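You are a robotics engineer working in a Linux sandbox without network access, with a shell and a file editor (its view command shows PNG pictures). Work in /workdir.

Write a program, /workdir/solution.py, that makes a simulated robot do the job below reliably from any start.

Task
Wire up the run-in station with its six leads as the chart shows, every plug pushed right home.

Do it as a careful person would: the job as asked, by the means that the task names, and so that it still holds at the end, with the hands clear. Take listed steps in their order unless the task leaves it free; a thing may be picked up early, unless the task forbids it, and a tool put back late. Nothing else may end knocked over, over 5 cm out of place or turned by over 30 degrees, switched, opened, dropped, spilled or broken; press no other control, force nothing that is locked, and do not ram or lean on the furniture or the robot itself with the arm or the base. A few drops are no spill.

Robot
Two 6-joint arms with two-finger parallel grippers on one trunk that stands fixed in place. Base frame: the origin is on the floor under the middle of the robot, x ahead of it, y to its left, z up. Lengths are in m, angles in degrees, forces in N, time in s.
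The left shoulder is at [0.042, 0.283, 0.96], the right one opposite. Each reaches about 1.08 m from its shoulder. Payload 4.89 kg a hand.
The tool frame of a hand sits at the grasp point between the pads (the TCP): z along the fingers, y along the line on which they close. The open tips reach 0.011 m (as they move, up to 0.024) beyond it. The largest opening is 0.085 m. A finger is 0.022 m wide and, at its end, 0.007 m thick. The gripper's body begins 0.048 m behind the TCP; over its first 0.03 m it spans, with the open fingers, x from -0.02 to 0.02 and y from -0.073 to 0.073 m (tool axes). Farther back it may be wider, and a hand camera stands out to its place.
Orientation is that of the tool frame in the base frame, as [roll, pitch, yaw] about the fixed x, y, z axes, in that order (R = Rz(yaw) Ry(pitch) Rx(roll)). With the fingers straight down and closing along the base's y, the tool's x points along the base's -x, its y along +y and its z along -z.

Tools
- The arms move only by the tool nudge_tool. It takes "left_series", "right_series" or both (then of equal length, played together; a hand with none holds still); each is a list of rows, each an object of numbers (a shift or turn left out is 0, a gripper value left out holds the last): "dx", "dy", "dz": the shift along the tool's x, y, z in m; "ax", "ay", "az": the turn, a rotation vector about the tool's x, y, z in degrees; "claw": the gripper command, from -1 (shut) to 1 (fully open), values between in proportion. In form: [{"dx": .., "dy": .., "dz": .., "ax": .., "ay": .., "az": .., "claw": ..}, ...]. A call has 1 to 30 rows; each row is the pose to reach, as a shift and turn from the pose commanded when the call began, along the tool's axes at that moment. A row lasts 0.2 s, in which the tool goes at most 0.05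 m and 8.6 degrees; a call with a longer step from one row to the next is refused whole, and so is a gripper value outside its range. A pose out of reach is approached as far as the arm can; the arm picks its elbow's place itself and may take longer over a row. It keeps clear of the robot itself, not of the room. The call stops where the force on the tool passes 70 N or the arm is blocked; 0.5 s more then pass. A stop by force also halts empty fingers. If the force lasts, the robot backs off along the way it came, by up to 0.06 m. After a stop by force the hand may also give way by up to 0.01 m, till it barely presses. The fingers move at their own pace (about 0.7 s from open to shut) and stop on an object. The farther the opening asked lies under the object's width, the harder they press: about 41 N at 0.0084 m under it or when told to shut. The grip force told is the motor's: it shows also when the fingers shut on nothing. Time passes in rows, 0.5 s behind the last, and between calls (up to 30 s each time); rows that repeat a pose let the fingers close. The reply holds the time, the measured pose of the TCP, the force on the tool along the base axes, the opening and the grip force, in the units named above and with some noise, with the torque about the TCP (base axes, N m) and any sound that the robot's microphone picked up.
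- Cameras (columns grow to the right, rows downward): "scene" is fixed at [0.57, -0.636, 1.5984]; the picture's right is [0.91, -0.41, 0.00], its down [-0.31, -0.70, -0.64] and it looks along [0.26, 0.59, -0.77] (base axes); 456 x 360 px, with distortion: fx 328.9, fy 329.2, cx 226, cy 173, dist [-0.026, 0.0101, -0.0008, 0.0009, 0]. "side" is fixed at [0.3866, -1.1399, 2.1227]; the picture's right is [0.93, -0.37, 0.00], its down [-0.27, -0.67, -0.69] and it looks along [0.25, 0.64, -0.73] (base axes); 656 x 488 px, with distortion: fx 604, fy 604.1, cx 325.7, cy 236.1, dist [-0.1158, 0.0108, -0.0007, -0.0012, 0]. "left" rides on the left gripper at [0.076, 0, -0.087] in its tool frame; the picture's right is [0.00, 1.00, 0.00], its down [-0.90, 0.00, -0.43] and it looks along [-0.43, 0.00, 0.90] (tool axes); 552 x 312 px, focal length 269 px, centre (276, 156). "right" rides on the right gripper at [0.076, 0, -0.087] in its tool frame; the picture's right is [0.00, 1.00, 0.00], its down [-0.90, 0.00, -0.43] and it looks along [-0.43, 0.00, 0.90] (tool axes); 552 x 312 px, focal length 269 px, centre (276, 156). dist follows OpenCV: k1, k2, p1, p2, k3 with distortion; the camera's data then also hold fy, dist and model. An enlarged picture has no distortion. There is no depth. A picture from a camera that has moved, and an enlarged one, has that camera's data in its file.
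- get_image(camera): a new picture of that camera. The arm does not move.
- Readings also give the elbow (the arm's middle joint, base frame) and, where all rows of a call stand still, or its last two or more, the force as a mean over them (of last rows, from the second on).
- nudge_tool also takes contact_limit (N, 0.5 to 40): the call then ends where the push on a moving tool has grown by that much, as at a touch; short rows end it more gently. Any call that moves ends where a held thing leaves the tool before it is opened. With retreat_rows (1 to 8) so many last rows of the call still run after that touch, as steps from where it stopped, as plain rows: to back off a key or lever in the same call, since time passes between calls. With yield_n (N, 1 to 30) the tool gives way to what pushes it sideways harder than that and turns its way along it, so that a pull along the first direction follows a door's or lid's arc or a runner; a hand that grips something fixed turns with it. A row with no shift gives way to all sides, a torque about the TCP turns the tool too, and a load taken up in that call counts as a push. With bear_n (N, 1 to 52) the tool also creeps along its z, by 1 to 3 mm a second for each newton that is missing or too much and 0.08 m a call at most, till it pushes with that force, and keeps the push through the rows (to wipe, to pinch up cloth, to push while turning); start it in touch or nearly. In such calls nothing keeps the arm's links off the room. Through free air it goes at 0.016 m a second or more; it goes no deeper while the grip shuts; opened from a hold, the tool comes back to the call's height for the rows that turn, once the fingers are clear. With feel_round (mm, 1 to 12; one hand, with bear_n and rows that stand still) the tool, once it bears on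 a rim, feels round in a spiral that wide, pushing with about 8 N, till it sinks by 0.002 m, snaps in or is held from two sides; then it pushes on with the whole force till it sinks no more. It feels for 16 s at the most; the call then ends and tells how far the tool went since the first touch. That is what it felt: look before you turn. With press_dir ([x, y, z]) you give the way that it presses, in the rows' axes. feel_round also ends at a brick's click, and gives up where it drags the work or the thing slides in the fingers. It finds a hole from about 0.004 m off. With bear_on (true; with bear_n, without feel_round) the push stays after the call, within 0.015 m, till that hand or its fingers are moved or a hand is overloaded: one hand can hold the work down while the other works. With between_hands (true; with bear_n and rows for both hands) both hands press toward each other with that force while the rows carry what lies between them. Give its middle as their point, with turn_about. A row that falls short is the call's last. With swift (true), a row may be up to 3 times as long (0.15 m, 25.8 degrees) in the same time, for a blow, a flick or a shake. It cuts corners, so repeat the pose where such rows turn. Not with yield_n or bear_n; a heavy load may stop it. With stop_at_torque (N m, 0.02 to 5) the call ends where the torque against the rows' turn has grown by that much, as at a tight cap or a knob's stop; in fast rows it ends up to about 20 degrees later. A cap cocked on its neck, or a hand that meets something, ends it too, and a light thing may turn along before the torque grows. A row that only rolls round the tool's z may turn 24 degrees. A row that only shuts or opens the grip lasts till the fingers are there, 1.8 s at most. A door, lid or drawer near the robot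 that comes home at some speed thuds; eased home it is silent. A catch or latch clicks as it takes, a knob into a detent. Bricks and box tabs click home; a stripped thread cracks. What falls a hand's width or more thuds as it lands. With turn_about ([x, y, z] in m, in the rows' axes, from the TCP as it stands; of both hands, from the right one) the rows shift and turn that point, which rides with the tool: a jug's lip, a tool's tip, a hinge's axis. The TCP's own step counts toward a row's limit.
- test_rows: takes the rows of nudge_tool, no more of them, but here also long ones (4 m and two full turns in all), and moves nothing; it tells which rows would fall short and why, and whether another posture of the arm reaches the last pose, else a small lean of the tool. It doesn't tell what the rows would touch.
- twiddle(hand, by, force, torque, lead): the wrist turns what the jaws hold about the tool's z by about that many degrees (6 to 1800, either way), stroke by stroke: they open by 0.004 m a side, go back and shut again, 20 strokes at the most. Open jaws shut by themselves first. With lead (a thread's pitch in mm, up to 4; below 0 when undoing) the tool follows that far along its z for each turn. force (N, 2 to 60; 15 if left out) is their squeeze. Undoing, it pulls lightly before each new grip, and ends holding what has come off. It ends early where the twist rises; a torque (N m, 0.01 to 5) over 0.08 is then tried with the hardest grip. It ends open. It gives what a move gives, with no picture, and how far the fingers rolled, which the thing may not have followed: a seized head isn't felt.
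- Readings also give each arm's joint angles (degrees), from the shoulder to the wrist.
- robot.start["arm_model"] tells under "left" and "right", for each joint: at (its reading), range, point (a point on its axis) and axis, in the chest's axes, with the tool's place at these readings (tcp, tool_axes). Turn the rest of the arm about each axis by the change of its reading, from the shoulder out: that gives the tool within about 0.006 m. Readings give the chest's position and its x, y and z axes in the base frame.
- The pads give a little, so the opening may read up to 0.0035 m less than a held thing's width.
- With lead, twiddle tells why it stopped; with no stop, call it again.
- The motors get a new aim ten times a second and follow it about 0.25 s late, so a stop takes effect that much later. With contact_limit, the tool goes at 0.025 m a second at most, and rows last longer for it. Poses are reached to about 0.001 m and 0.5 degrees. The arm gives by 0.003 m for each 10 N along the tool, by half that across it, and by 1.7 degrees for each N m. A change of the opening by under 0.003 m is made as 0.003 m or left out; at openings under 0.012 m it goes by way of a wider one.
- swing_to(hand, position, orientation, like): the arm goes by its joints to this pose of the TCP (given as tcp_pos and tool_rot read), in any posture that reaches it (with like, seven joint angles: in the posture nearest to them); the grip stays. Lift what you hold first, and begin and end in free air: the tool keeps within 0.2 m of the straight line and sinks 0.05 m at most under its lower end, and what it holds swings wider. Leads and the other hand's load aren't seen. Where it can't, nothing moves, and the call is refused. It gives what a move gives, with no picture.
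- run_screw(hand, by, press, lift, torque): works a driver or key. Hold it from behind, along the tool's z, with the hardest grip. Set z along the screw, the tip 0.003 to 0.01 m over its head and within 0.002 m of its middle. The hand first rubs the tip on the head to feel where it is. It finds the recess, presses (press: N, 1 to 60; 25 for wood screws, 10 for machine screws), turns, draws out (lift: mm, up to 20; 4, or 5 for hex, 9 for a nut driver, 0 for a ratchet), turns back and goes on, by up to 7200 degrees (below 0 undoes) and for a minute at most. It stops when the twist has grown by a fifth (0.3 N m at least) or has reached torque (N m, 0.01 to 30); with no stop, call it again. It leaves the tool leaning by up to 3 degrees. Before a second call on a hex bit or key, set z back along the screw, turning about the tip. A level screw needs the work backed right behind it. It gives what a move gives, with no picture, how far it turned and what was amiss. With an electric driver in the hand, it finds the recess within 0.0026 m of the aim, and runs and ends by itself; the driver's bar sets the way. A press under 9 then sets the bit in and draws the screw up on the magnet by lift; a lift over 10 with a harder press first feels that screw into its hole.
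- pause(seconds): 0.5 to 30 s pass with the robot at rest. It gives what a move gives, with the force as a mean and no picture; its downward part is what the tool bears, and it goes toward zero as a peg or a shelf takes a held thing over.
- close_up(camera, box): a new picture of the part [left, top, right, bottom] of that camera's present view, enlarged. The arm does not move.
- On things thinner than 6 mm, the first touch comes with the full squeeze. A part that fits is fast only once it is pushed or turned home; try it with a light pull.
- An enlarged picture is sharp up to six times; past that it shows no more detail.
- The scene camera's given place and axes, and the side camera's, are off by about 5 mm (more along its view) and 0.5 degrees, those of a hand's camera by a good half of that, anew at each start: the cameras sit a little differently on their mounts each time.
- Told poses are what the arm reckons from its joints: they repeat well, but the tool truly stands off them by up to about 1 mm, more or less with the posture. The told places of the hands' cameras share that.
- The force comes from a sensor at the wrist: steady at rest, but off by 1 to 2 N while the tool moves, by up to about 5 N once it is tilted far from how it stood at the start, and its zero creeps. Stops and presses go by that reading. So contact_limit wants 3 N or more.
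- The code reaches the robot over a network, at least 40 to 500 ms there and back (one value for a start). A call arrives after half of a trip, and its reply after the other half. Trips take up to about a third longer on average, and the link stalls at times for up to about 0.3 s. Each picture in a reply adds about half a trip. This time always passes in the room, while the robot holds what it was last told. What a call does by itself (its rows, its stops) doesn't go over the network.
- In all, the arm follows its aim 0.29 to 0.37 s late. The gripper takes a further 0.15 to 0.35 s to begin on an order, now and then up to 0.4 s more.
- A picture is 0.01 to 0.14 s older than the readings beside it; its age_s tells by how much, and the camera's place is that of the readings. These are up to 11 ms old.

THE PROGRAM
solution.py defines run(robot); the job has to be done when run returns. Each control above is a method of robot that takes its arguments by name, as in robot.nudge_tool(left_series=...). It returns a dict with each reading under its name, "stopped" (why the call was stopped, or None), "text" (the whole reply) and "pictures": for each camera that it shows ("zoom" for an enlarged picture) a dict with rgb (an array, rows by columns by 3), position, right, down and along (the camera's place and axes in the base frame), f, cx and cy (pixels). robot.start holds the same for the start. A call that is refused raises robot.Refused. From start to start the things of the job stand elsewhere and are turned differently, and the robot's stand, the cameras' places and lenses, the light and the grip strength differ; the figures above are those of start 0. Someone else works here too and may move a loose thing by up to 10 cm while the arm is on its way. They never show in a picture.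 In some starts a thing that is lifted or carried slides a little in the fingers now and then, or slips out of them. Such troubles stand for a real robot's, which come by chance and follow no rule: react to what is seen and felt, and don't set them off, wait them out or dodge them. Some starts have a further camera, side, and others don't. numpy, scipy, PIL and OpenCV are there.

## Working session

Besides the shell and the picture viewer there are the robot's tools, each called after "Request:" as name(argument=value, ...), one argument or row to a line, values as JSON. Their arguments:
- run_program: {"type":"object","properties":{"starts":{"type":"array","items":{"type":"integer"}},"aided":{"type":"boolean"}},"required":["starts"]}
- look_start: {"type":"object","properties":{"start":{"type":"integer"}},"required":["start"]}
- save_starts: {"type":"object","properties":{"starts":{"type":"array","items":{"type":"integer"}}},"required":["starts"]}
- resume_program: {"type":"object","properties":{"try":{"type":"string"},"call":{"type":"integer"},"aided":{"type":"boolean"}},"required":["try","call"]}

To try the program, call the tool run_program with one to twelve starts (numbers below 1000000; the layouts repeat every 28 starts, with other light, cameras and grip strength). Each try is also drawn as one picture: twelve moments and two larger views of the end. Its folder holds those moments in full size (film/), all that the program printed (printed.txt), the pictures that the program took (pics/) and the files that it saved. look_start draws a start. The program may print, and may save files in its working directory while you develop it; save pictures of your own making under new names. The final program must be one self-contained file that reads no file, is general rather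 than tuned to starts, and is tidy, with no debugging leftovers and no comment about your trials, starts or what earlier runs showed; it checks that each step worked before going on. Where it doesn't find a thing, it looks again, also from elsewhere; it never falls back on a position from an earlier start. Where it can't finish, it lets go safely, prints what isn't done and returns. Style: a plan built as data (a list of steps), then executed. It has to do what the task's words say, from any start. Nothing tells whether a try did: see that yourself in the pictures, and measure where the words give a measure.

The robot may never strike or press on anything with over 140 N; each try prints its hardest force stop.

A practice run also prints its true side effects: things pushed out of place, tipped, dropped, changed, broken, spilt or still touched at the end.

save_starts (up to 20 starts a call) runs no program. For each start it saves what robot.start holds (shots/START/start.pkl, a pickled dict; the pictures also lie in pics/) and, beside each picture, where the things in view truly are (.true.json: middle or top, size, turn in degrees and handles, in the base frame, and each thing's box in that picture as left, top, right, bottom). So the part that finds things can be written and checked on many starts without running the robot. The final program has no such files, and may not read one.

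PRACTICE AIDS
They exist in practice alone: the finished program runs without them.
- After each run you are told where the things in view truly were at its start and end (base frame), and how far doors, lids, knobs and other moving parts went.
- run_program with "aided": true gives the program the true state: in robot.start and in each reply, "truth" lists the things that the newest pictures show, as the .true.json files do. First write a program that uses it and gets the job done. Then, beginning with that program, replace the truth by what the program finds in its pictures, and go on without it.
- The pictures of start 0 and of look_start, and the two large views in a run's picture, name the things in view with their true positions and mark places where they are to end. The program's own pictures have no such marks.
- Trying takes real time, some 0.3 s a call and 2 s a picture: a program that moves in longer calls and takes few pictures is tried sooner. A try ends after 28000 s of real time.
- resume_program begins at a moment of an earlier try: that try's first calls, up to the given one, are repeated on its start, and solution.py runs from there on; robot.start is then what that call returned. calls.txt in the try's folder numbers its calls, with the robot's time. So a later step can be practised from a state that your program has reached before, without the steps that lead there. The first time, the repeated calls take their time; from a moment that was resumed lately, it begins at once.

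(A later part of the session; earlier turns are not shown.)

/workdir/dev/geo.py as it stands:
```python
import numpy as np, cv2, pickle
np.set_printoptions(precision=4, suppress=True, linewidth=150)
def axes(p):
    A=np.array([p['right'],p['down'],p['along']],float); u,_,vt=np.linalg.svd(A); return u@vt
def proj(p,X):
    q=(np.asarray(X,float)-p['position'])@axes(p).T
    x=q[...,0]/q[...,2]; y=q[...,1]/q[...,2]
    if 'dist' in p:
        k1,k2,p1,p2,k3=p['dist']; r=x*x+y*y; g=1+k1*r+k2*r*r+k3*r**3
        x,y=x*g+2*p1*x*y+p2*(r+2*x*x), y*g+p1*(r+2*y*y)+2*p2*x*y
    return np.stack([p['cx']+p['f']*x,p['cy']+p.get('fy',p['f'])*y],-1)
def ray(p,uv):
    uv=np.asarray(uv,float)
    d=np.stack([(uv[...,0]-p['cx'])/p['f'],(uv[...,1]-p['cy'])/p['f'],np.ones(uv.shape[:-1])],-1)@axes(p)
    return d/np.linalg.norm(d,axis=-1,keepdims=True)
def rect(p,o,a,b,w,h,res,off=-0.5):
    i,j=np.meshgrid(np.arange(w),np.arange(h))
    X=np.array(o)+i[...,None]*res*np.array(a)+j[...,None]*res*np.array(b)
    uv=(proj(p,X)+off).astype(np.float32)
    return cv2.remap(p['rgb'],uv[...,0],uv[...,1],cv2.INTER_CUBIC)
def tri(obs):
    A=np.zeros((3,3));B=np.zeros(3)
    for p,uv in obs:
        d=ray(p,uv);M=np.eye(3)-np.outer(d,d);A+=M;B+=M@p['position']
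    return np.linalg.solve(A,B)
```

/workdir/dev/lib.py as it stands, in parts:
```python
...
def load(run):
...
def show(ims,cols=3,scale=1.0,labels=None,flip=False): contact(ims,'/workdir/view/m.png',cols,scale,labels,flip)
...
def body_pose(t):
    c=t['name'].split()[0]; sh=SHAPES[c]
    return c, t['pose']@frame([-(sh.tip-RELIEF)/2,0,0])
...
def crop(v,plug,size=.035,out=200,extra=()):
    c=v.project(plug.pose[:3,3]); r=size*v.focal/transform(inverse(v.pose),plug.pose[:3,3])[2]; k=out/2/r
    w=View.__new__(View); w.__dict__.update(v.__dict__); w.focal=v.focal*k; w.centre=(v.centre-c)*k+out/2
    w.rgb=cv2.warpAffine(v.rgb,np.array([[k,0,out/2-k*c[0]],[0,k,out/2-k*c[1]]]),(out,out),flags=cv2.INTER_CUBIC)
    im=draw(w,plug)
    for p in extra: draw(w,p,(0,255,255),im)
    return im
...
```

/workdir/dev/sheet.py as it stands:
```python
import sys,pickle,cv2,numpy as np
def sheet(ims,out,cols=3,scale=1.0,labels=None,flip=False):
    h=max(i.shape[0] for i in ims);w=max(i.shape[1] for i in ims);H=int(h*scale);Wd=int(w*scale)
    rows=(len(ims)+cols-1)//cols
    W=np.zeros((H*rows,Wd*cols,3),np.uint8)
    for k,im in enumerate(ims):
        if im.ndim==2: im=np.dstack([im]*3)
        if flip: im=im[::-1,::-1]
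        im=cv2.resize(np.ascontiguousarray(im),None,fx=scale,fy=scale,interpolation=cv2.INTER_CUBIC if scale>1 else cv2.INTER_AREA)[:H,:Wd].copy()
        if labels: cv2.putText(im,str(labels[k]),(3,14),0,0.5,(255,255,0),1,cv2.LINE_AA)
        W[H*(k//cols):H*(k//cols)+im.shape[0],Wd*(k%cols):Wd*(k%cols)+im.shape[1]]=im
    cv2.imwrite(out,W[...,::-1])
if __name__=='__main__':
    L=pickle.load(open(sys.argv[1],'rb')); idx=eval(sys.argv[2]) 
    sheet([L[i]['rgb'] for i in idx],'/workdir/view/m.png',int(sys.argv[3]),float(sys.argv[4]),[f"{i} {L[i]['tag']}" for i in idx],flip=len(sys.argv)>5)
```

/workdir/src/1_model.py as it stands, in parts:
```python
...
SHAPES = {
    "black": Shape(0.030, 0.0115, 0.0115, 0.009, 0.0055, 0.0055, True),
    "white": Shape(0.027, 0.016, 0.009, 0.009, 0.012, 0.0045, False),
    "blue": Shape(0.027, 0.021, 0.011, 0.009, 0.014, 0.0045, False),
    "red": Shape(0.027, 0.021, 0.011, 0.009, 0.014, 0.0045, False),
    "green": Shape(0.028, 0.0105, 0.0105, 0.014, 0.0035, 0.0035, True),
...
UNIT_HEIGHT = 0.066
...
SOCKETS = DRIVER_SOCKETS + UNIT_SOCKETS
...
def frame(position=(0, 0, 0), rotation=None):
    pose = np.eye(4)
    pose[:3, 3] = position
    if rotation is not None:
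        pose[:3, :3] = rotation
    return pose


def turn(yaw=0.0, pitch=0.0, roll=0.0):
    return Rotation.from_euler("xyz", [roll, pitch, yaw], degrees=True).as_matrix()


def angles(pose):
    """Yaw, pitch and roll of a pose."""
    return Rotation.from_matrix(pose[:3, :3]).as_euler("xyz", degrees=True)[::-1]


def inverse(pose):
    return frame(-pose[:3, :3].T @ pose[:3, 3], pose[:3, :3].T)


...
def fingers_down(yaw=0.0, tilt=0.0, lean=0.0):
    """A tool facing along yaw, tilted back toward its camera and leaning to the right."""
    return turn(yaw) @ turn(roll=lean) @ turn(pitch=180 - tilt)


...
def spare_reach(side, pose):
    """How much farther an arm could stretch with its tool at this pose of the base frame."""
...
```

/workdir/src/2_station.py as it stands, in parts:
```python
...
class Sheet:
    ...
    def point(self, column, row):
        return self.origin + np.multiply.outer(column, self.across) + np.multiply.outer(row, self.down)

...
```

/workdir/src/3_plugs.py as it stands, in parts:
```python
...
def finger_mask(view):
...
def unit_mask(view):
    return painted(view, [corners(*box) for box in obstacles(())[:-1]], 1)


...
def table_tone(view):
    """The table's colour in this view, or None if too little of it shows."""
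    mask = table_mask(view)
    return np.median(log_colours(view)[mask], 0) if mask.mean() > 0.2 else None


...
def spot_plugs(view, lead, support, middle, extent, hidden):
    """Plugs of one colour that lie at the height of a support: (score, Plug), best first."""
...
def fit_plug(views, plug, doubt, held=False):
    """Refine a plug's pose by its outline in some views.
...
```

View /workdir/view/m.png

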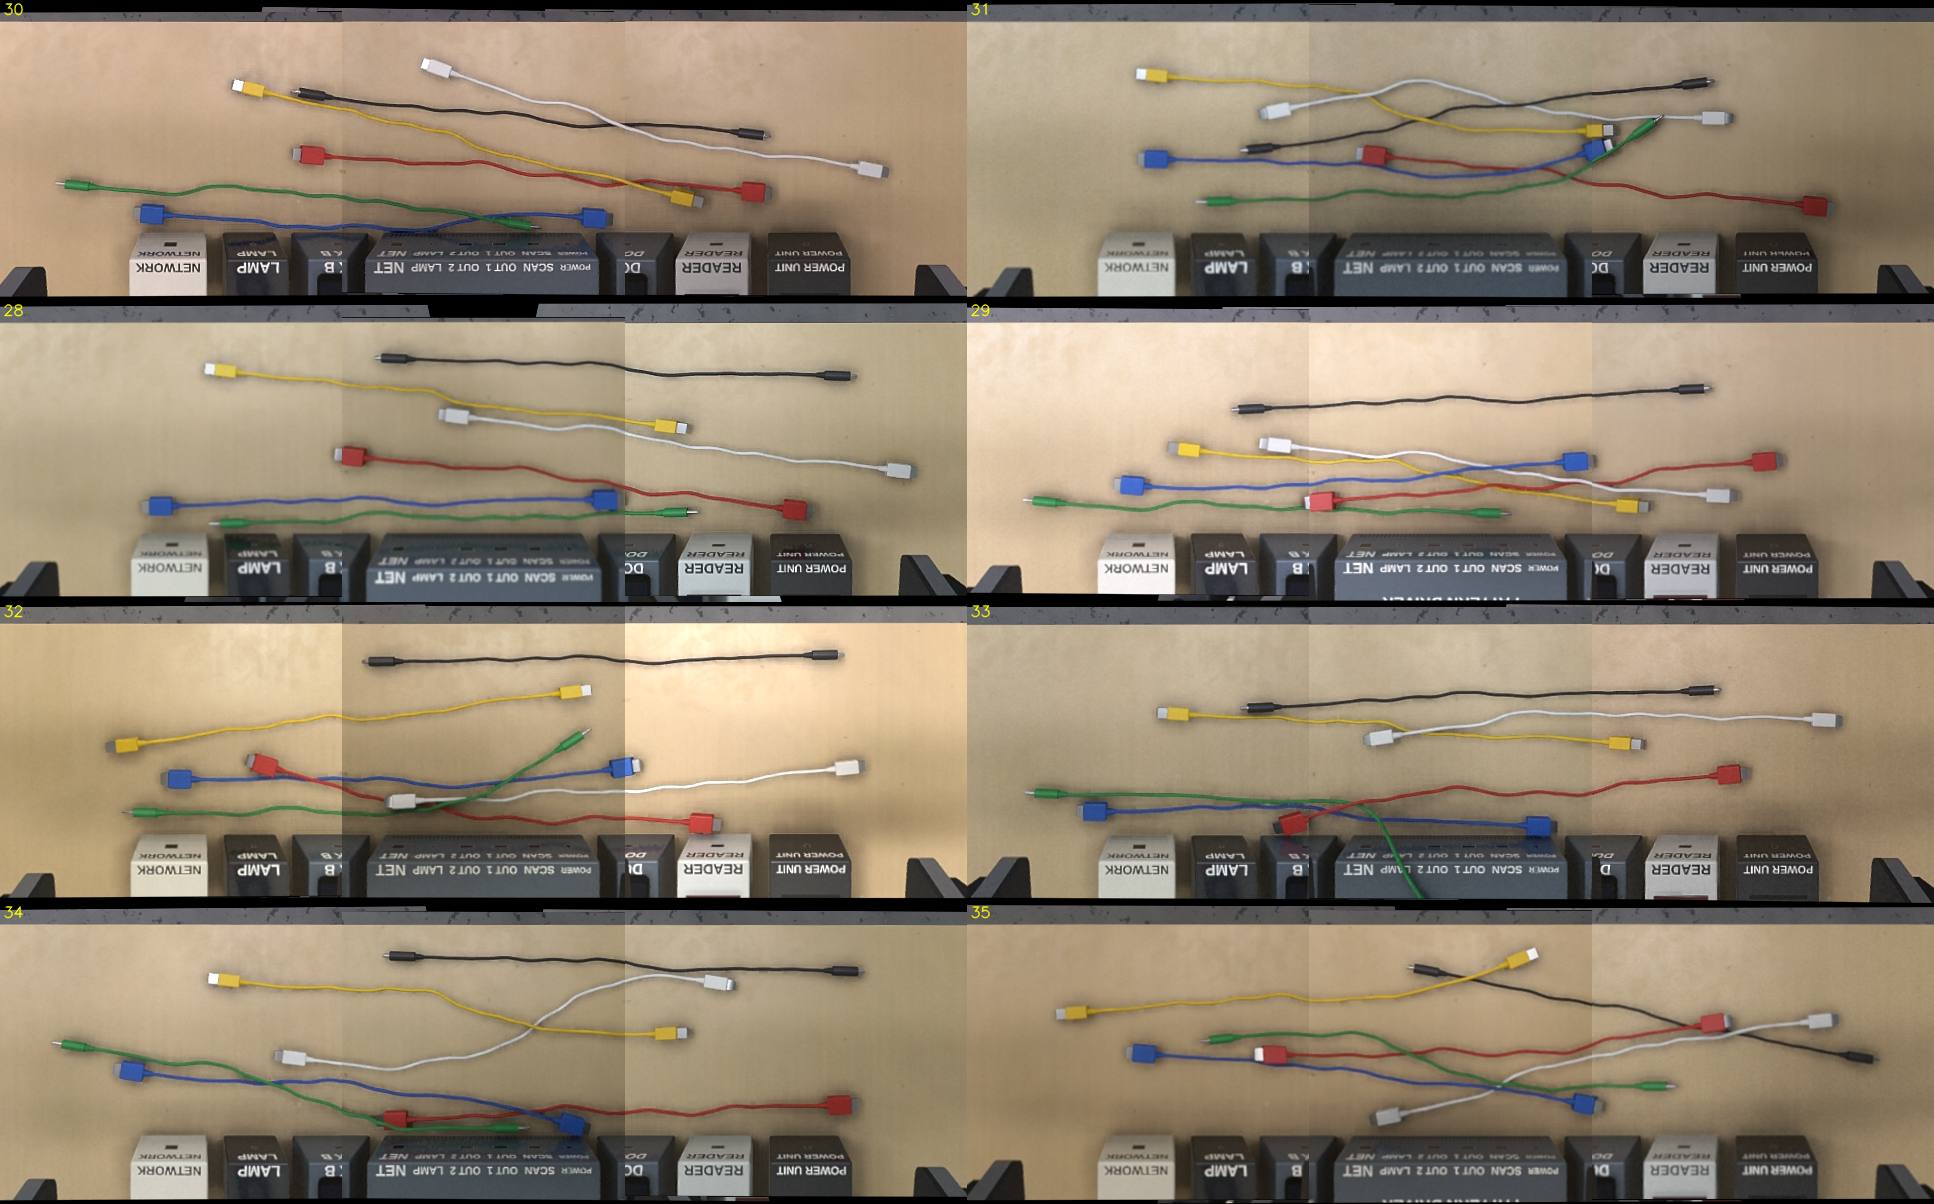

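```bash
cd /workdir/dev && cat > t4.py <<'E'
from lib import *
ims=[];labs=[];E=[];t0=time.time()
for d in sorted(glob.glob('/workdir/runs/01[34]_*'))[int(sys.argv[1]):int(sys.argv[2])]:
    V=load(d); L=[v for v in V if v.tag.startswith('look')]; T=L[:3]
    tone={}
    for v in L:
        t=table_tone(v)
        if t is not None: tone[v.side]=t
        v.tone=tone.get(v.side,t)
    C=L[3:]
    groups={}
    for v in C: groups.setdefault(tuple(v.point),[]).append(v)
    for pt,vs in groups.items():
        pt=np.array(pt)
        TR=[body_pose(t) for v in vs for t in v.truth]
        if not TR: continue
        c,P=min(TR,key=lambda t:np.linalg.norm(t[1][:3,3]-pt))
        sup=UNIT_HEIGHT if P[2,3]>.06 else 0
        v=min(T,key=lambda v:abs(v.point[1]-pt[1]))
        if sup: v=vs[0]
        F=spot_plugs(v,c,sup,P[:3,3],(.05,.05),(unit_mask(v)&(sup==0))|finger_mask(v))
        if not F: print('none',d,c); continue
        p=F[0][1]
        q,mis=fit_plug(vs,p,[.004,.004,.004,0.01 if SHAPES[c].round else 10,6,10])
        e=(inverse(P)@q.pose); E.append(np.r_[e[:3,3]*1e3,angles(e),mis*100])
        print(d[-2:],c,len(vs),'P',P[:3,3]*1e3,'err',E[-1])
        for v in vs: ims.append(crop(v,q,.03,190)); labs.append(f'{d[-2:]} {mis:.2f}')
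print(time.time()-t0, np.median(E,0), np.std(E,0))
show(ims,10,1,labs,True)
E
python t4.py 0 5
```

```text
30 red 2 P [-51.1 326.9   6.7] err [-1.9 -1.2 -1.9  0.  -0.7 -5.2 33.1]
30 blue 2 P [-19.5 136.1   6.7] err [-2.6 -1.4 -1.6 -0.7 -0.1 -9.3 26.9]
30 green 2 P [-11.8  45.3   7.7] err [-1.7 -1.3 -3.7  0.4 -2.5  0.  33.9]
30 white 2 P [-197.3  -49.2    5.7] err [ 0.1  2.  -5.7  0.5  2.4 -3.4 28.5]
30 black 2 P [-166.3 -204.     7.7] err [ 0.5  0.3 -3.5 -1.1 -1.8  0.  25.8]
30 blue 2 P [ -22.9 -394.5    6.7] err [ 1.   0.2 -1.9  0.3  1.4  8.8 27.1]
31 red 2 P [-33.1 437.4   6. ] err [-0.2 -0.5 -1.3 -0.2  0.4 -7.  23.2]
31 black 2 P [-180.1  294.2    7. ] err [-1.2  0.4  1.4 -0.   1.4 -0.  25.4]
31 red 2 P [-93.3 -90.4   6.6] err [ 0.3 -0.4 -1.4  0.5 -1.5  4.7 22.3]
31 white 2 P [-147.1 -207.4    5.6] err [-0.6 -0.4  0.1  0.1  0.6  1.  23.9]
31 green 2 P [ -38.3 -278.     6.6] err [ 0.2 -0.3 -1.1  0.4 -0.4 -0.  19.9]
31 blue 2 P [ -88.3 -353.4    6.6] err [-0.6 -0.9 -1.5  0.3  1.8 11.2 24.8]
28 black 2 P [-188.2  423.1    7.2] err [-0.8  2.3  0.1  0.  -0.5  0.  28.4]
28 red 2 P [-28.2 371.8   6.2] err [-0.1  1.2 -0.5 -0.4  1.9 -7.2 20.8]
28 green 2 P [-25.5 228.3   6.2] err [ 1.1  0.8  0.6  0.7 -0.6 -0.  22.7]
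28 black 2 P [-210.2 -107.9    7.2] err [-1.8 -1.  -1.6 -0.2 -0.6  0.  21.8]
28 green 2 P [ -12.8 -301.8    6.4] err [ 0.6  0.1 -1.2  0.6  0.1  0.  20.2]
28 blue 2 P [ -33.7 -387.3    6.4] err [ 0.1  0.4 -1.1  0.8  1.9 11.2 24.5]
29 white 2 P [-45.9 322.1   5.5] err [-1.3  0.8 -0.7 -0.2 -0.8 -6.8 24.1]
29 black 2 P [-172.9  290.1    7.5] err [-0.9  1.2 -1.8  0.3 -2.1 -0.1 24.3]
29 green 2 P [-25.   46.6   6.5] err [-1.5  0.8 -0.   0.8 -1.4  0.  19.3]
29 red 2 P [ -40.1 -153.5   10.2] err [-0.7  0.1 -3.3  0.4 -0.4 10.7 21.5]
29 black 2 P [-149.1 -240.6    8.2] err [-1.3 -0.7 -3.6 -0.7 -0.8 -0.  24.8]
29 green 2 P [ -37.8 -486.     7.2] err [-0.2 -1.1 -1.9  0.4  1.4  0.  19.8]
32 black 2 P [-215.7  408.9    7.1] err [-0.8 -0.1 -1.9  0.1 -0.7 -0.  26.2]
32 red 2 P [-13.5 261.1   6.1] err [ 0.4  0.6 -0.7 -0.5  0.4 -5.3 21.4]
32 white 2 P [-41.  -94.3   8.4] err [-0.5 -0.9 -1.2 -1.  -0.5  6.4 26.7]
32 black 2 P [-208.  -121.4    7.4] err [-0.8 -0.6 -1.  -1.2 -3.9  0.  23.2]
32 blue 2 P [ -66.8 -364.3    6.4] err [-0.2 -0.1 -0.8  0.8  1.9 11.4 23.2]
32 green 2 P [ -25.7 -405.8    6.4] err [-0.3 -1.2 -0.8 -0.1 -0.5  0.  19.6]
14.288203716278076 [-0.6 -0.1 -1.3  0.1 -0.5  0.  24. ] [0.9 0.9 1.4 0.6 1.5 5.6 3.6]
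```

View /workdir/view/m.png

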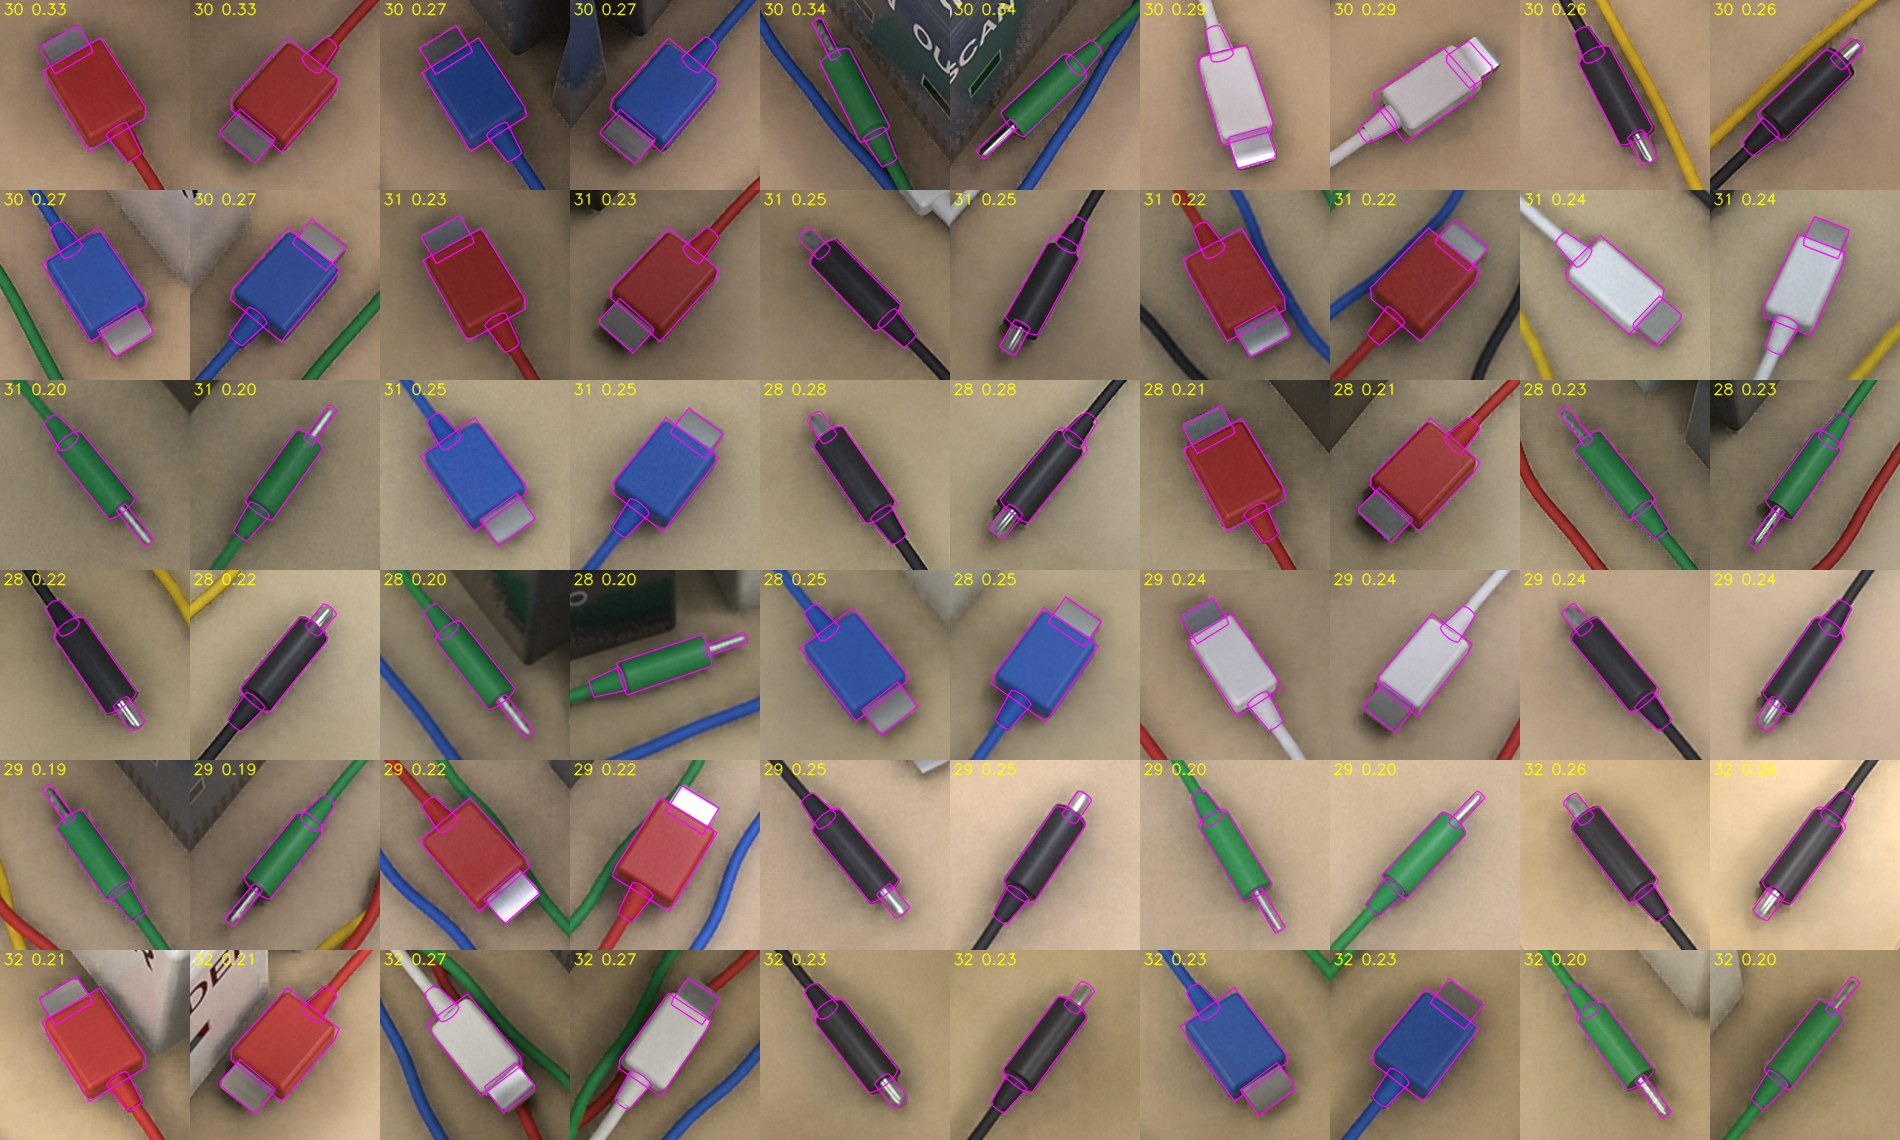

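```bash
cd /workdir && ls shots | tr '\n' ' '; ls shots/5 shots/5/pics; python - <<'E'
import json,glob
f=sorted(glob.glob('/workdir/shots/5/pics/*true.json'))[-1]
T=json.load(open(f)); 
T=T if isinstance(T,list) else T['things']
for t in T[:30]: print({k:v for k,v in t.items() if k not in('box',)})
E
tail -30 runs/012_start0/printed.txt | cut -c1-220
```

```text
0 1 10 11 12 13 14 15 16 17 18 19 2 20 21 22 23 24 25 26 27 3 4 5 6 7 8 9 shots/5:
pics
start.pkl

shots/5/pics:
000_left.json
000_left.png
000_left.true.json
000_right.json
000_right.png
000_right.true.json
000_scene.json
000_scene.png
000_scene.true.json
000_side.json
000_side.png
000_side.true.json
{'name': 'black station lead', 'centre': [0.672, 0.036, 0.743], 'corners': [[0.666, 0.278, 0.746], [0.666, 0.278, 0.746], [0.684, -0.206, 0.746], [0.684, -0.206, 0.746]], 'top_z': 0.746}
{'name': 'black lead plug', 'centre': [0.665, 0.301, 0.746], 'size': [0.012, 0.012, 0.05], 'yaw': 2.0, 'tilt': 90, 'foot_top_z': [0.739, 0.753]}
{'name': 'black lead plug', 'centre': [0.685, -0.229, 0.746], 'size': [0.012, 0.012, 0.05], 'yaw': -178.0, 'tilt': 90, 'foot_top_z': [0.739, 0.753]}
{'name': 'white station lead', 'centre': [0.699, 0.181, 0.743], 'corners': [[0.699, 0.425, 0.744], [0.699, 0.425, 0.744], [0.717, -0.061, 0.746], [0.717, -0.061, 0.746]], 'top_z': 0.746}
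{'name': 'white lead plug', 'centre': [0.7, 0.447, 0.744], 'size': [0.016, 0.009, 0.047], 'yaw': -3.0, 'tilt': 90, 'foot_top_z': [0.74, 0.749]}
{'name': 'white lead plug', 'centre': [0.721, -0.082, 0.745], 'size': [0.016, 0.009, 0.047], 'yaw': -171.0, 'tilt': 88, 'foot_top_z': [0.74, 0.75]}
{'name': 'blue station lead', 'centre': [0.814, -0.161, 0.743], 'corners': [[0.826, 0.082, 0.745], [0.809, -0.405, 0.745], [0.809, -0.405, 0.745], [0.826, 0.082, 0.745]], 'top_z': 0.746}
{'name': 'blue lead plug', 'centre': [0.827, 0.104, 0.745], 'size': [0.021, 0.011, 0.047], 'yaw': -2.0, 'tilt': 90, 'foot_top_z': [0.74, 0.751]}
{'name': 'blue lead plug', 'centre': [0.809, -0.427, 0.745], 'size': [0.021, 0.011, 0.047], 'yaw': 179.0, 'tilt': 90, 'foot_top_z': [0.74, 0.751]}
{'name': 'red station lead', 'centre': [0.787, 0.069, 0.746], 'corners': [[0.767, 0.312, 0.745], [0.767, 0.312, 0.745], [0.815, -0.171, 0.75], [0.815, -0.171, 0.75]], 'top_z': 0.755}
{'name': 'red lead plug', 'centre': [0.765, 0.333, 0.745], 'size': [0.021, 0.011, 0.047], 'yaw': 6.0, 'tilt': 90, 'foot_top_z': [0.74, 0.751]}
{'name': 'red lead plug', 'centre': [0.822, -0.191, 0.747], 'size': [0.021, 0.011, 0.047], 'yaw': -160.0, 'tilt': 83, 'foot_top_z': [0.739, 0.756]}
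{'name': 'green station lead', 'centre': [0.803, -0.226, 0.758], 'corners': [[0.831, -0.058, 0.804], [0.789, -0.463, 0.745], [0.789, -0.463, 0.745], [0.874, -0.03, 0.811]], 'top_z': 0.811}
{'name': 'green lead plug', 'centre': [0.894, -0.017, 0.811], 'size': [0.011, 0.011, 0.052], 'yaw': 124.0, 'tilt': 90, 'foot_top_z': [0.805, 0.818]}
{'name': 'green lead plug', 'centre': [0.788, -0.487, 0.745], 'size': [0.011, 0.011, 0.052], 'yaw': 177.0, 'tilt': 90, 'foot_top_z': [0.738, 0.753]}
{'name': 'yellow station lead', 'centre': [0.71, -0.061, 0.743], 'corners': [[0.726, 0.184, 0.746], [0.694, -0.307, 0.746], [0.694, -0.307, 0.746], [0.726, 0.184, 0.746]], 'top_z': 0.747}
   TRUE red [0.825, 0.323, 0.745] 3.0 90 [0.74, 0.751]
20.4 left [0.812, 0.1804, 0.9451] [-180.0, 0.0, -180.0] F [0.2, 0.5, 0.7] T [-0.07, 0.03, 0.01] gap 0.0 33.0 None []
   TRUE green [0.862, 0.181, 0.745] 1.0 90 [0.739, 0.752]
23.1 left [0.8125, 0.1818, 0.7948] [-180.0, 0.0, -180.0] F [0.1, 0.3, 0.9] T [-0.05, 0.02, 0.01] gap 0.0 32.4 None []
26.0 left [0.8616, 0.1812, 0.7869] [-180.0, -0.1, -180.0] F [-0.2, 0.2, 0.1] T [-0.05, -0.02, 0.01] gap 0.0 33.0 None []
28.4 left [0.8623, 0.1812, 0.7745] [-180.0, 0.0, -180.0] F [0.3, 0.2, 1.1] T [-0.02, 0.07, 0.01] gap 0.0 32.9 stopped in row 9 (left hand): the force on the tool changed by as much as was asked; the commanded pose now li
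29.8 left [0.8626, 0.1812, 0.7745] [-180.0, 0.0, -180.0] F [0.0, 0.6, 4.3] T [-0.05, 0.06, 0.01] gap 0.0 30.9 None []
32.5 left [0.812, 0.1806, 0.7662] [-180.0, 0.0, -180.0] F [0.2, -0.3, 0.3] T [0.05, 0.03, 0.0] gap 0.0 32.5 None []
34.2 left [0.8112, 0.1808, 0.9354] [-180.0, 0.0, -180.0] F [0.1, 0.2, -0.4] T [-0.03, 0.01, -0.01] gap 0.0 33.3 None []
   TRUE green [0.847, 0.181, 0.745] -175.0 90 [0.739, 0.752]
37.7 left [0.4992, 0.4993, 1.1501] [-179.9, 0.1, -180.0] F [0.4, -0.1, 0.1] T [0.03, 0.05, 0.0] gap 0.0 33.2 None []
41.0 right [0.8225, -0.3658, 0.9412] [150.3, 0.1, 180.0] F [-1.5, 2.1, -0.8] T [-0.17, -0.17, -0.14] gap 0.0 32.6 None []
   TRUE green [0.86, -0.355, 0.746] 2.0 90 [0.739, 0.752]
43.6 right [0.8229, -0.3658, 0.7922] [149.6, -0.1, -179.9] F [-1.6, 2.3, -0.2] T [-0.24, -0.19, -0.14] gap 0.0 32.8 None []
46.7 right [0.8731, -0.366, 0.7837] [150.2, 0.0, -179.9] F [-1.9, 2.2, -0.9] T [-0.18, -0.21, -0.16] gap 0.0 32.3 None []
48.0 right [0.8729, -0.366, 0.7814] [150.2, 0.1, -179.9] F [-1.5, 2.2, -0.6] T [-0.19, -0.17, -0.12] gap 0.0 33.3 stopped in row 3 (right hand): the force on the tool changed by as much as was asked; the commanded pose n
49.3 right [0.8727, -0.3662, 0.7805] [150.2, 0.1, -179.9] F [-2.3, 2.2, -0.3] T [-0.2, -0.18, -0.14] gap 0.0 33.2 None []
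52.0 right [0.8229, -0.3659, 0.7696] [150.0, 0.0, 179.9] F [-1.0, 2.4, 0.0] T [-0.25, -0.12, -0.1] gap 0.0 32.8 None []
53.7 right [0.8227, -0.3659, 0.9399] [150.1, 0.0, 179.9] F [-1.5, 2.3, -1.0] T [-0.17, -0.17, -0.13] gap 0.0 32.8 None []
   TRUE green [0.848, -0.355, 0.745] 179.0 90 [0.738, 0.753]
56.0 right [0.8059, -0.4366, 0.9449] [180.0, 0.0, -180.0] F [-0.1, 0.3, 0.0] T [-0.05, 0.0, 0.01] gap 0.0 33.4 None []
   TRUE blue [0.855, -0.435, 0.745] -166.0 90 [0.74, 0.751]
58.6 right [0.8048, -0.4367, 0.7952] [180.0, 0.0, -180.0] F [0.0, 0.1, 0.4] T [-0.02, 0.0, 0.0] gap 0.0 33.3 None []
61.6 right [0.8544, -0.4372, 0.7868] [180.0, -0.1, -180.0] F [-0.4, 0.1, -0.2] T [-0.05, -0.03, 0.01] gap 0.0 33.1 None []
63.9 right [0.8551, -0.4375, 0.775] [180.0, 0.0, -180.0] F [-0.3, 0.1, 1.1] T [-0.01, 0.02, 0.01] gap 0.0 31.8 stopped in row 9 (right hand): the force on the tool changed by as much as was asked; the commanded pose now 
65.3 right [0.855, -0.4375, 0.775] [180.0, 0.0, -180.0] F [-2.8, 0.5, 10.0] T [-0.03, 0.11, 0.01] gap 0.0 30.7 None []
68.0 right [0.8102, -0.4373, 0.7747] [-180.0, 1.2, 180.0] F [8.5, 0.1, 15.9] T [0.05, -0.24, 0.01] gap 0.0 30.8 None []
69.7 right [0.8086, -0.4376, 0.935] [180.0, -0.9, 179.9] F [0.1, 0.0, -0.1] T [-0.02, 0.03, 0.01] gap 0.0 32.6 None []
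   TRUE blue [0.818, -0.436, 0.745] 178.0 90 [0.74, 0.751]
real 78.56693363189697
```

```bash
cd /workdir && grep -h "stopped in" runs/012_start0/printed.txt | head -2 | cut -c100-500; cat > dev/reach.py <<'E'
from lib import *
import json
def things(n):
    out=[]
    for f in sorted(glob.glob(f'/workdir/shots/{n}/pics/*true.json')):
        T=json.load(open(f)); T=T if isinstance(T,list) else T['things']
        for t in T:
            if not any(o['name']==t['name'] and np.allclose(o['centre'],t['centre']) for o in out): out.append(t)
    return out
def station_of(n):
    T=things(n); g=lambda s:[np.array(t['centre']) for t in T if s in t['name'].lower()]
    return T
if __name__=='__main__':
    print([(t['name'],t['centre'],t.get('yaw')) for t in things(2) if 'lead' not in t['name']])
E
cd dev && python reach.py
```

```text
 gap 0.0 33.4 stopped in row 10 (left hand): the force on the tool changed by as much as was asked; the commanded pose now lies on the row's line, as far along as the tool got ["stopped in row 10 (left hand): the force on the tool changed by as much as was asked; the commanded pose now lies on the row's line, as far along as the tool got"]
p 0.0 32.9 stopped in row 9 (left hand): the force on the tool changed by as much as was asked; the commanded pose now lies on the row's line, as far along as the tool got ["stopped in row 9 (left hand): the force on the tool changed by as much as was asked; the commanded pose now lies on the row's line, as far along as the tool got"]
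[]
```

```bash
cd /workdir && python - <<'E'
import json,glob,collections
for n in (0,2,5):
    c=collections.Counter()
    for f in sorted(glob.glob(f'/workdir/shots/{n}/pics/*true.json')):
        T=json.load(open(f)); 
        if not isinstance(T,list): print({k:(v if k!='things' else '') for k,v in T.items()}); T=T['things']
        for t in T: c[t['name']]+=1
    print(n,dict(c))
E
cat dev/t.py | head -40; python -c "
import pickle;d=pickle.load(open('/workdir/dev/coarse.pkl','rb'));print(type(d),len(d));print(list(d.items())[:2] if isinstance(d,dict) else d[:2])"
```

```text
{'time_s': 0.0, 'things': ''}
{'time_s': 0.0, 'things': ''}
{'time_s': 0.0, 'things': ''}
{'time_s': 0.0, 'things': ''}
0 {'black station lead': 4, 'black lead plug': 8, 'white station lead': 4, 'white lead plug': 8, 'blue station lead': 4, 'blue lead plug': 8, 'red station lead': 4, 'red lead plug': 8, 'green station lead': 4, 'green lead plug': 8, 'yellow station lead': 4}
{'time_s': 0.0, 'things': ''}
{'time_s': 0.0, 'things': ''}
{'time_s': 0.0, 'things': ''}
{'time_s': 0.0, 'things': ''}
2 {'black station lead': 4, 'black lead plug': 8, 'white station lead': 4, 'white lead plug': 8, 'blue station lead': 4, 'blue lead plug': 8, 'red station lead': 4, 'red lead plug': 8, 'green station lead': 4, 'green lead plug': 8, 'yellow station lead': 4}
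{'time_s': 0.0, 'things': ''}
{'time_s': 0.0, 'things': ''}
{'time_s': 0.0, 'things': ''}
{'time_s': 0.0, 'things': ''}
5 {'black station lead': 4, 'black lead plug': 8, 'white station lead': 4, 'white lead plug': 8, 'blue station lead': 4, 'blue lead plug': 8, 'red station lead': 4, 'red lead plug': 8, 'green station lead': 4, 'green lead plug': 8, 'yellow station lead': 4}
from geo import *
from sheet import sheet
import time,json
DEV=[(0.388,0.085,0.128,(50,50,52)),(0.287,0.074,0.10,(190,192,195)),(0.186,0.09,0.18,(80,90,105)),(0,0.24,0.09,(85,95,110)),(-0.182,0.09,0.18,(80,90,105)),(-0.278,0.06,0.06,(45,45,48)),(-0.368,0.078,0.07,(215,210,195))]
res=0.005
Y0,X0=0.46,0.20
def templ():
    T=np.zeros((int(0.21/res),int(0.92/res),3),np.float32); T[:]=(185,158,122)
    def box(y,w,x0,x1,c): T[int(round((X0-x1)/res)):int(round((X0-x0)/res)),int(round((Y0-y-w/2)/res)):int(round((Y0-y+w/2)/res))]=c
    for y,w,d,c in DEV: box(y,w,0,d,c)
    box(0.287,0.056,0.037,0.092,(105,45,45))
    for y in (0.186,-0.182): box(y,0.074,0.016,0.178,(25,25,30))
    return T
def feat(im):
    l=np.log(im.astype(np.float32)+20); g=l.mean(-1)
    f=np.dstack([g,2*(l[...,0]-l[...,2])])
    return f
T=feat(templ()); T=cv2.GaussianBlur(T,(0,0),1)
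out=[];P={}
for s in range(28):
    d=pickle.load(open(f'../shots/{s}/start.pkl','rb')); t0=time.time()
    best=(-1,)
    for yaw in range(-75,76,3):
        a=np.radians(yaw); ex=np.array([np.cos(a),np.sin(a),0]); ey=np.array([-np.sin(a),np.cos(a),0])
        o=ex*1.4+ey*1.0+[0,0,0.803]
        p=d['pictures']['scene']
        im=rect(p,o,-ey,-ex,400,200,res)
        f=feat(im); m=im.max(-1)>0; f[~m]=f[m].mean(0)
        S=cv2.matchTemplate(cv2.GaussianBlur(f,(0,0),1),T,cv2.TM_CCOEFF_NORMED)
        j,i=np.unravel_index(S.argmax(),S.shape)
        if S[j,i]>best[0]: best=(S[j,i],yaw,o-ey*(i*res+Y0)-ex*(j*res+X0),ex,ey)
    sc,yaw,o,ex,ey=best
    print(s,round(float(sc),2),yaw,o,round(time.time()-t0,1)); P[s]=(yaw,o)
    out.append(rect(p,o+ey*0.6+ex*0.22,-ey,-ex,460,190,0.0026))
pickle.dump(P,open('coarse.pkl','wb'))
sheet(out,'../view/m.png',4,1.0,list(range(28)))
<class 'dict'> 28
[(0, (0, array([ 0.895, -0.055,  0.803]))), (1, (0, array([0.835, 0.05 , 0.803])))]
```

```bash
cd /workdir/dev && cat > reach.py <<'E'
from lib import *
P=pickle.load(open('coarse.pkl','rb'))
for n,(yaw,o) in P.items():
    S=frame([o[0],o[1],.74],turn(yaw)); row=[]
    for s in sorted(SOCKETS,key=lambda s:-s.y):
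        ok={}
        for side in ('left','right'):
            for t in (10,15,20,25,30,35):
                R=fingers_down(0,t)
                if all(spare_reach(side,S@frame(np.array([x,s.y,z])-R@[0,0,.024],R))>.008 for x,z in((-.015,.034),(-.1,.08))): ok[side[0]]=t;break
        row.append(''.join(k.upper()+('' if t==10 else str(t)) for k,t in ok.items()) or '---')
    g=''
    for y in np.arange(.5,-.51,-.1):
        R=fingers_down(90*np.sign(y+1e-6),5)
        k=[side for side in('left','right') if spare_reach(side,S@frame(np.array([-.06,y,0])-R@[0,0,.024],R))>.008]
        g+='B' if len(k)==2 else k[0][0] if k else '-'
    print(n,yaw,o[:2].round(2)*100,' '.join(row),g)
E
python reach.py
```

```text
0 0 [89. -5.] L L LR20 LR LR LR L15R L20R L25R R R R llllBrrrrrr
1 0 [84.  5.] L L LR30 LR LR LR LR LR LR LR L30R R llllBBBBrrr
2 -45 [ 62. -56.] R R R R R R R R R R R R rrrrrrrrrrr
3 3 [ 43. -37.] LR LR LR LR L L L L --- R R R BBBBBBrrrrr
4 0 [ 83. -10.] L LR15 LR LR LR LR LR L15R L20R R R R lllBBBrrrrr
5 0 [84.  0.] L L LR20 LR LR LR LR LR LR L20R R R llllBBBrrrr
6 0 [83.  9.] L L L LR20 LR LR LR LR LR LR L20R R lllllBBBrrr
7 0 [82. -2.] L L LR15 LR LR LR LR LR LR L20R R R lllBBBBrrrr
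8 0 [84. -9.] L LR20 LR LR LR LR LR L15R L20R R R R lllBBBrrrrr
9 0 [89. -1.] L L LR35 LR15 LR LR LR LR L15R L35R R R lllllBrrrrr
10 6 [ 85. -38.] LR LR L25R R R R R R R R R R BBBrrrrrrrr
11 0 [ 84. -10.] L LR20 LR LR LR LR LR L15R L20R R R R lllBBBrrrrr
12 0 [83.  4.] L L LR30 LR LR LR LR LR LR LR L30R R llllBBBBrrr
13 0 [88.  7.] L L L LR25 LR20 LR15 LR LR LR L15R R R lllllBBrrrr
14 0 [ 89. -16.] L LR25 LR LR L15R L25R L30R R R R R R lllBrrrrrrr
15 0 [89.  3.] L L L LR20 LR15 LR LR LR LR L25R R R lllllBBrrrr
16 -3 [ 85. -10.] L LR25 LR LR LR LR LR L15R L25R R R R lllBBBrrrrr
17 0 [ 86. -19.] LR30 LR LR LR L15R L25R L35R R R R R R llBBBrrrrrr
18 0 [ 84. -11.] L LR20 LR LR LR LR LR L15R L25R R R R lllBBBrrrrr
19 0 [89. -6.] L L LR20 LR LR LR L15R L20R L30R R R R llllBrrrrrr
20 0 [89. -6.] L L LR20 LR LR LR L15R L20R L25R R R R llllBrrrrrr
21 3 [41. -8.] R LR LR LR LR LR LR LR LR LR L L25 BBBBBBBBBrr
22 0 [84. -5.] L LR35 LR LR LR LR LR LR LR L30R R R lllBBBBrrrr
23 0 [82. 29.] L L L L L L L LR30 LR20 LR LR LR lllllllBBBr
24 0 [84. -2.] L L LR15 LR LR LR LR LR LR L25R R R llllBBBrrrr
25 0 [89.  3.] L L L LR20 LR15 LR LR LR LR L25R R R lllllBBrrrr
26 0 [83. -2.] L L LR15 LR LR LR LR LR LR L20R R R lllBBBBrrrr
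27 0 [88.  4.] L L L LR20 LR15 LR LR LR LR L20R R R lllllBBrrrr
```

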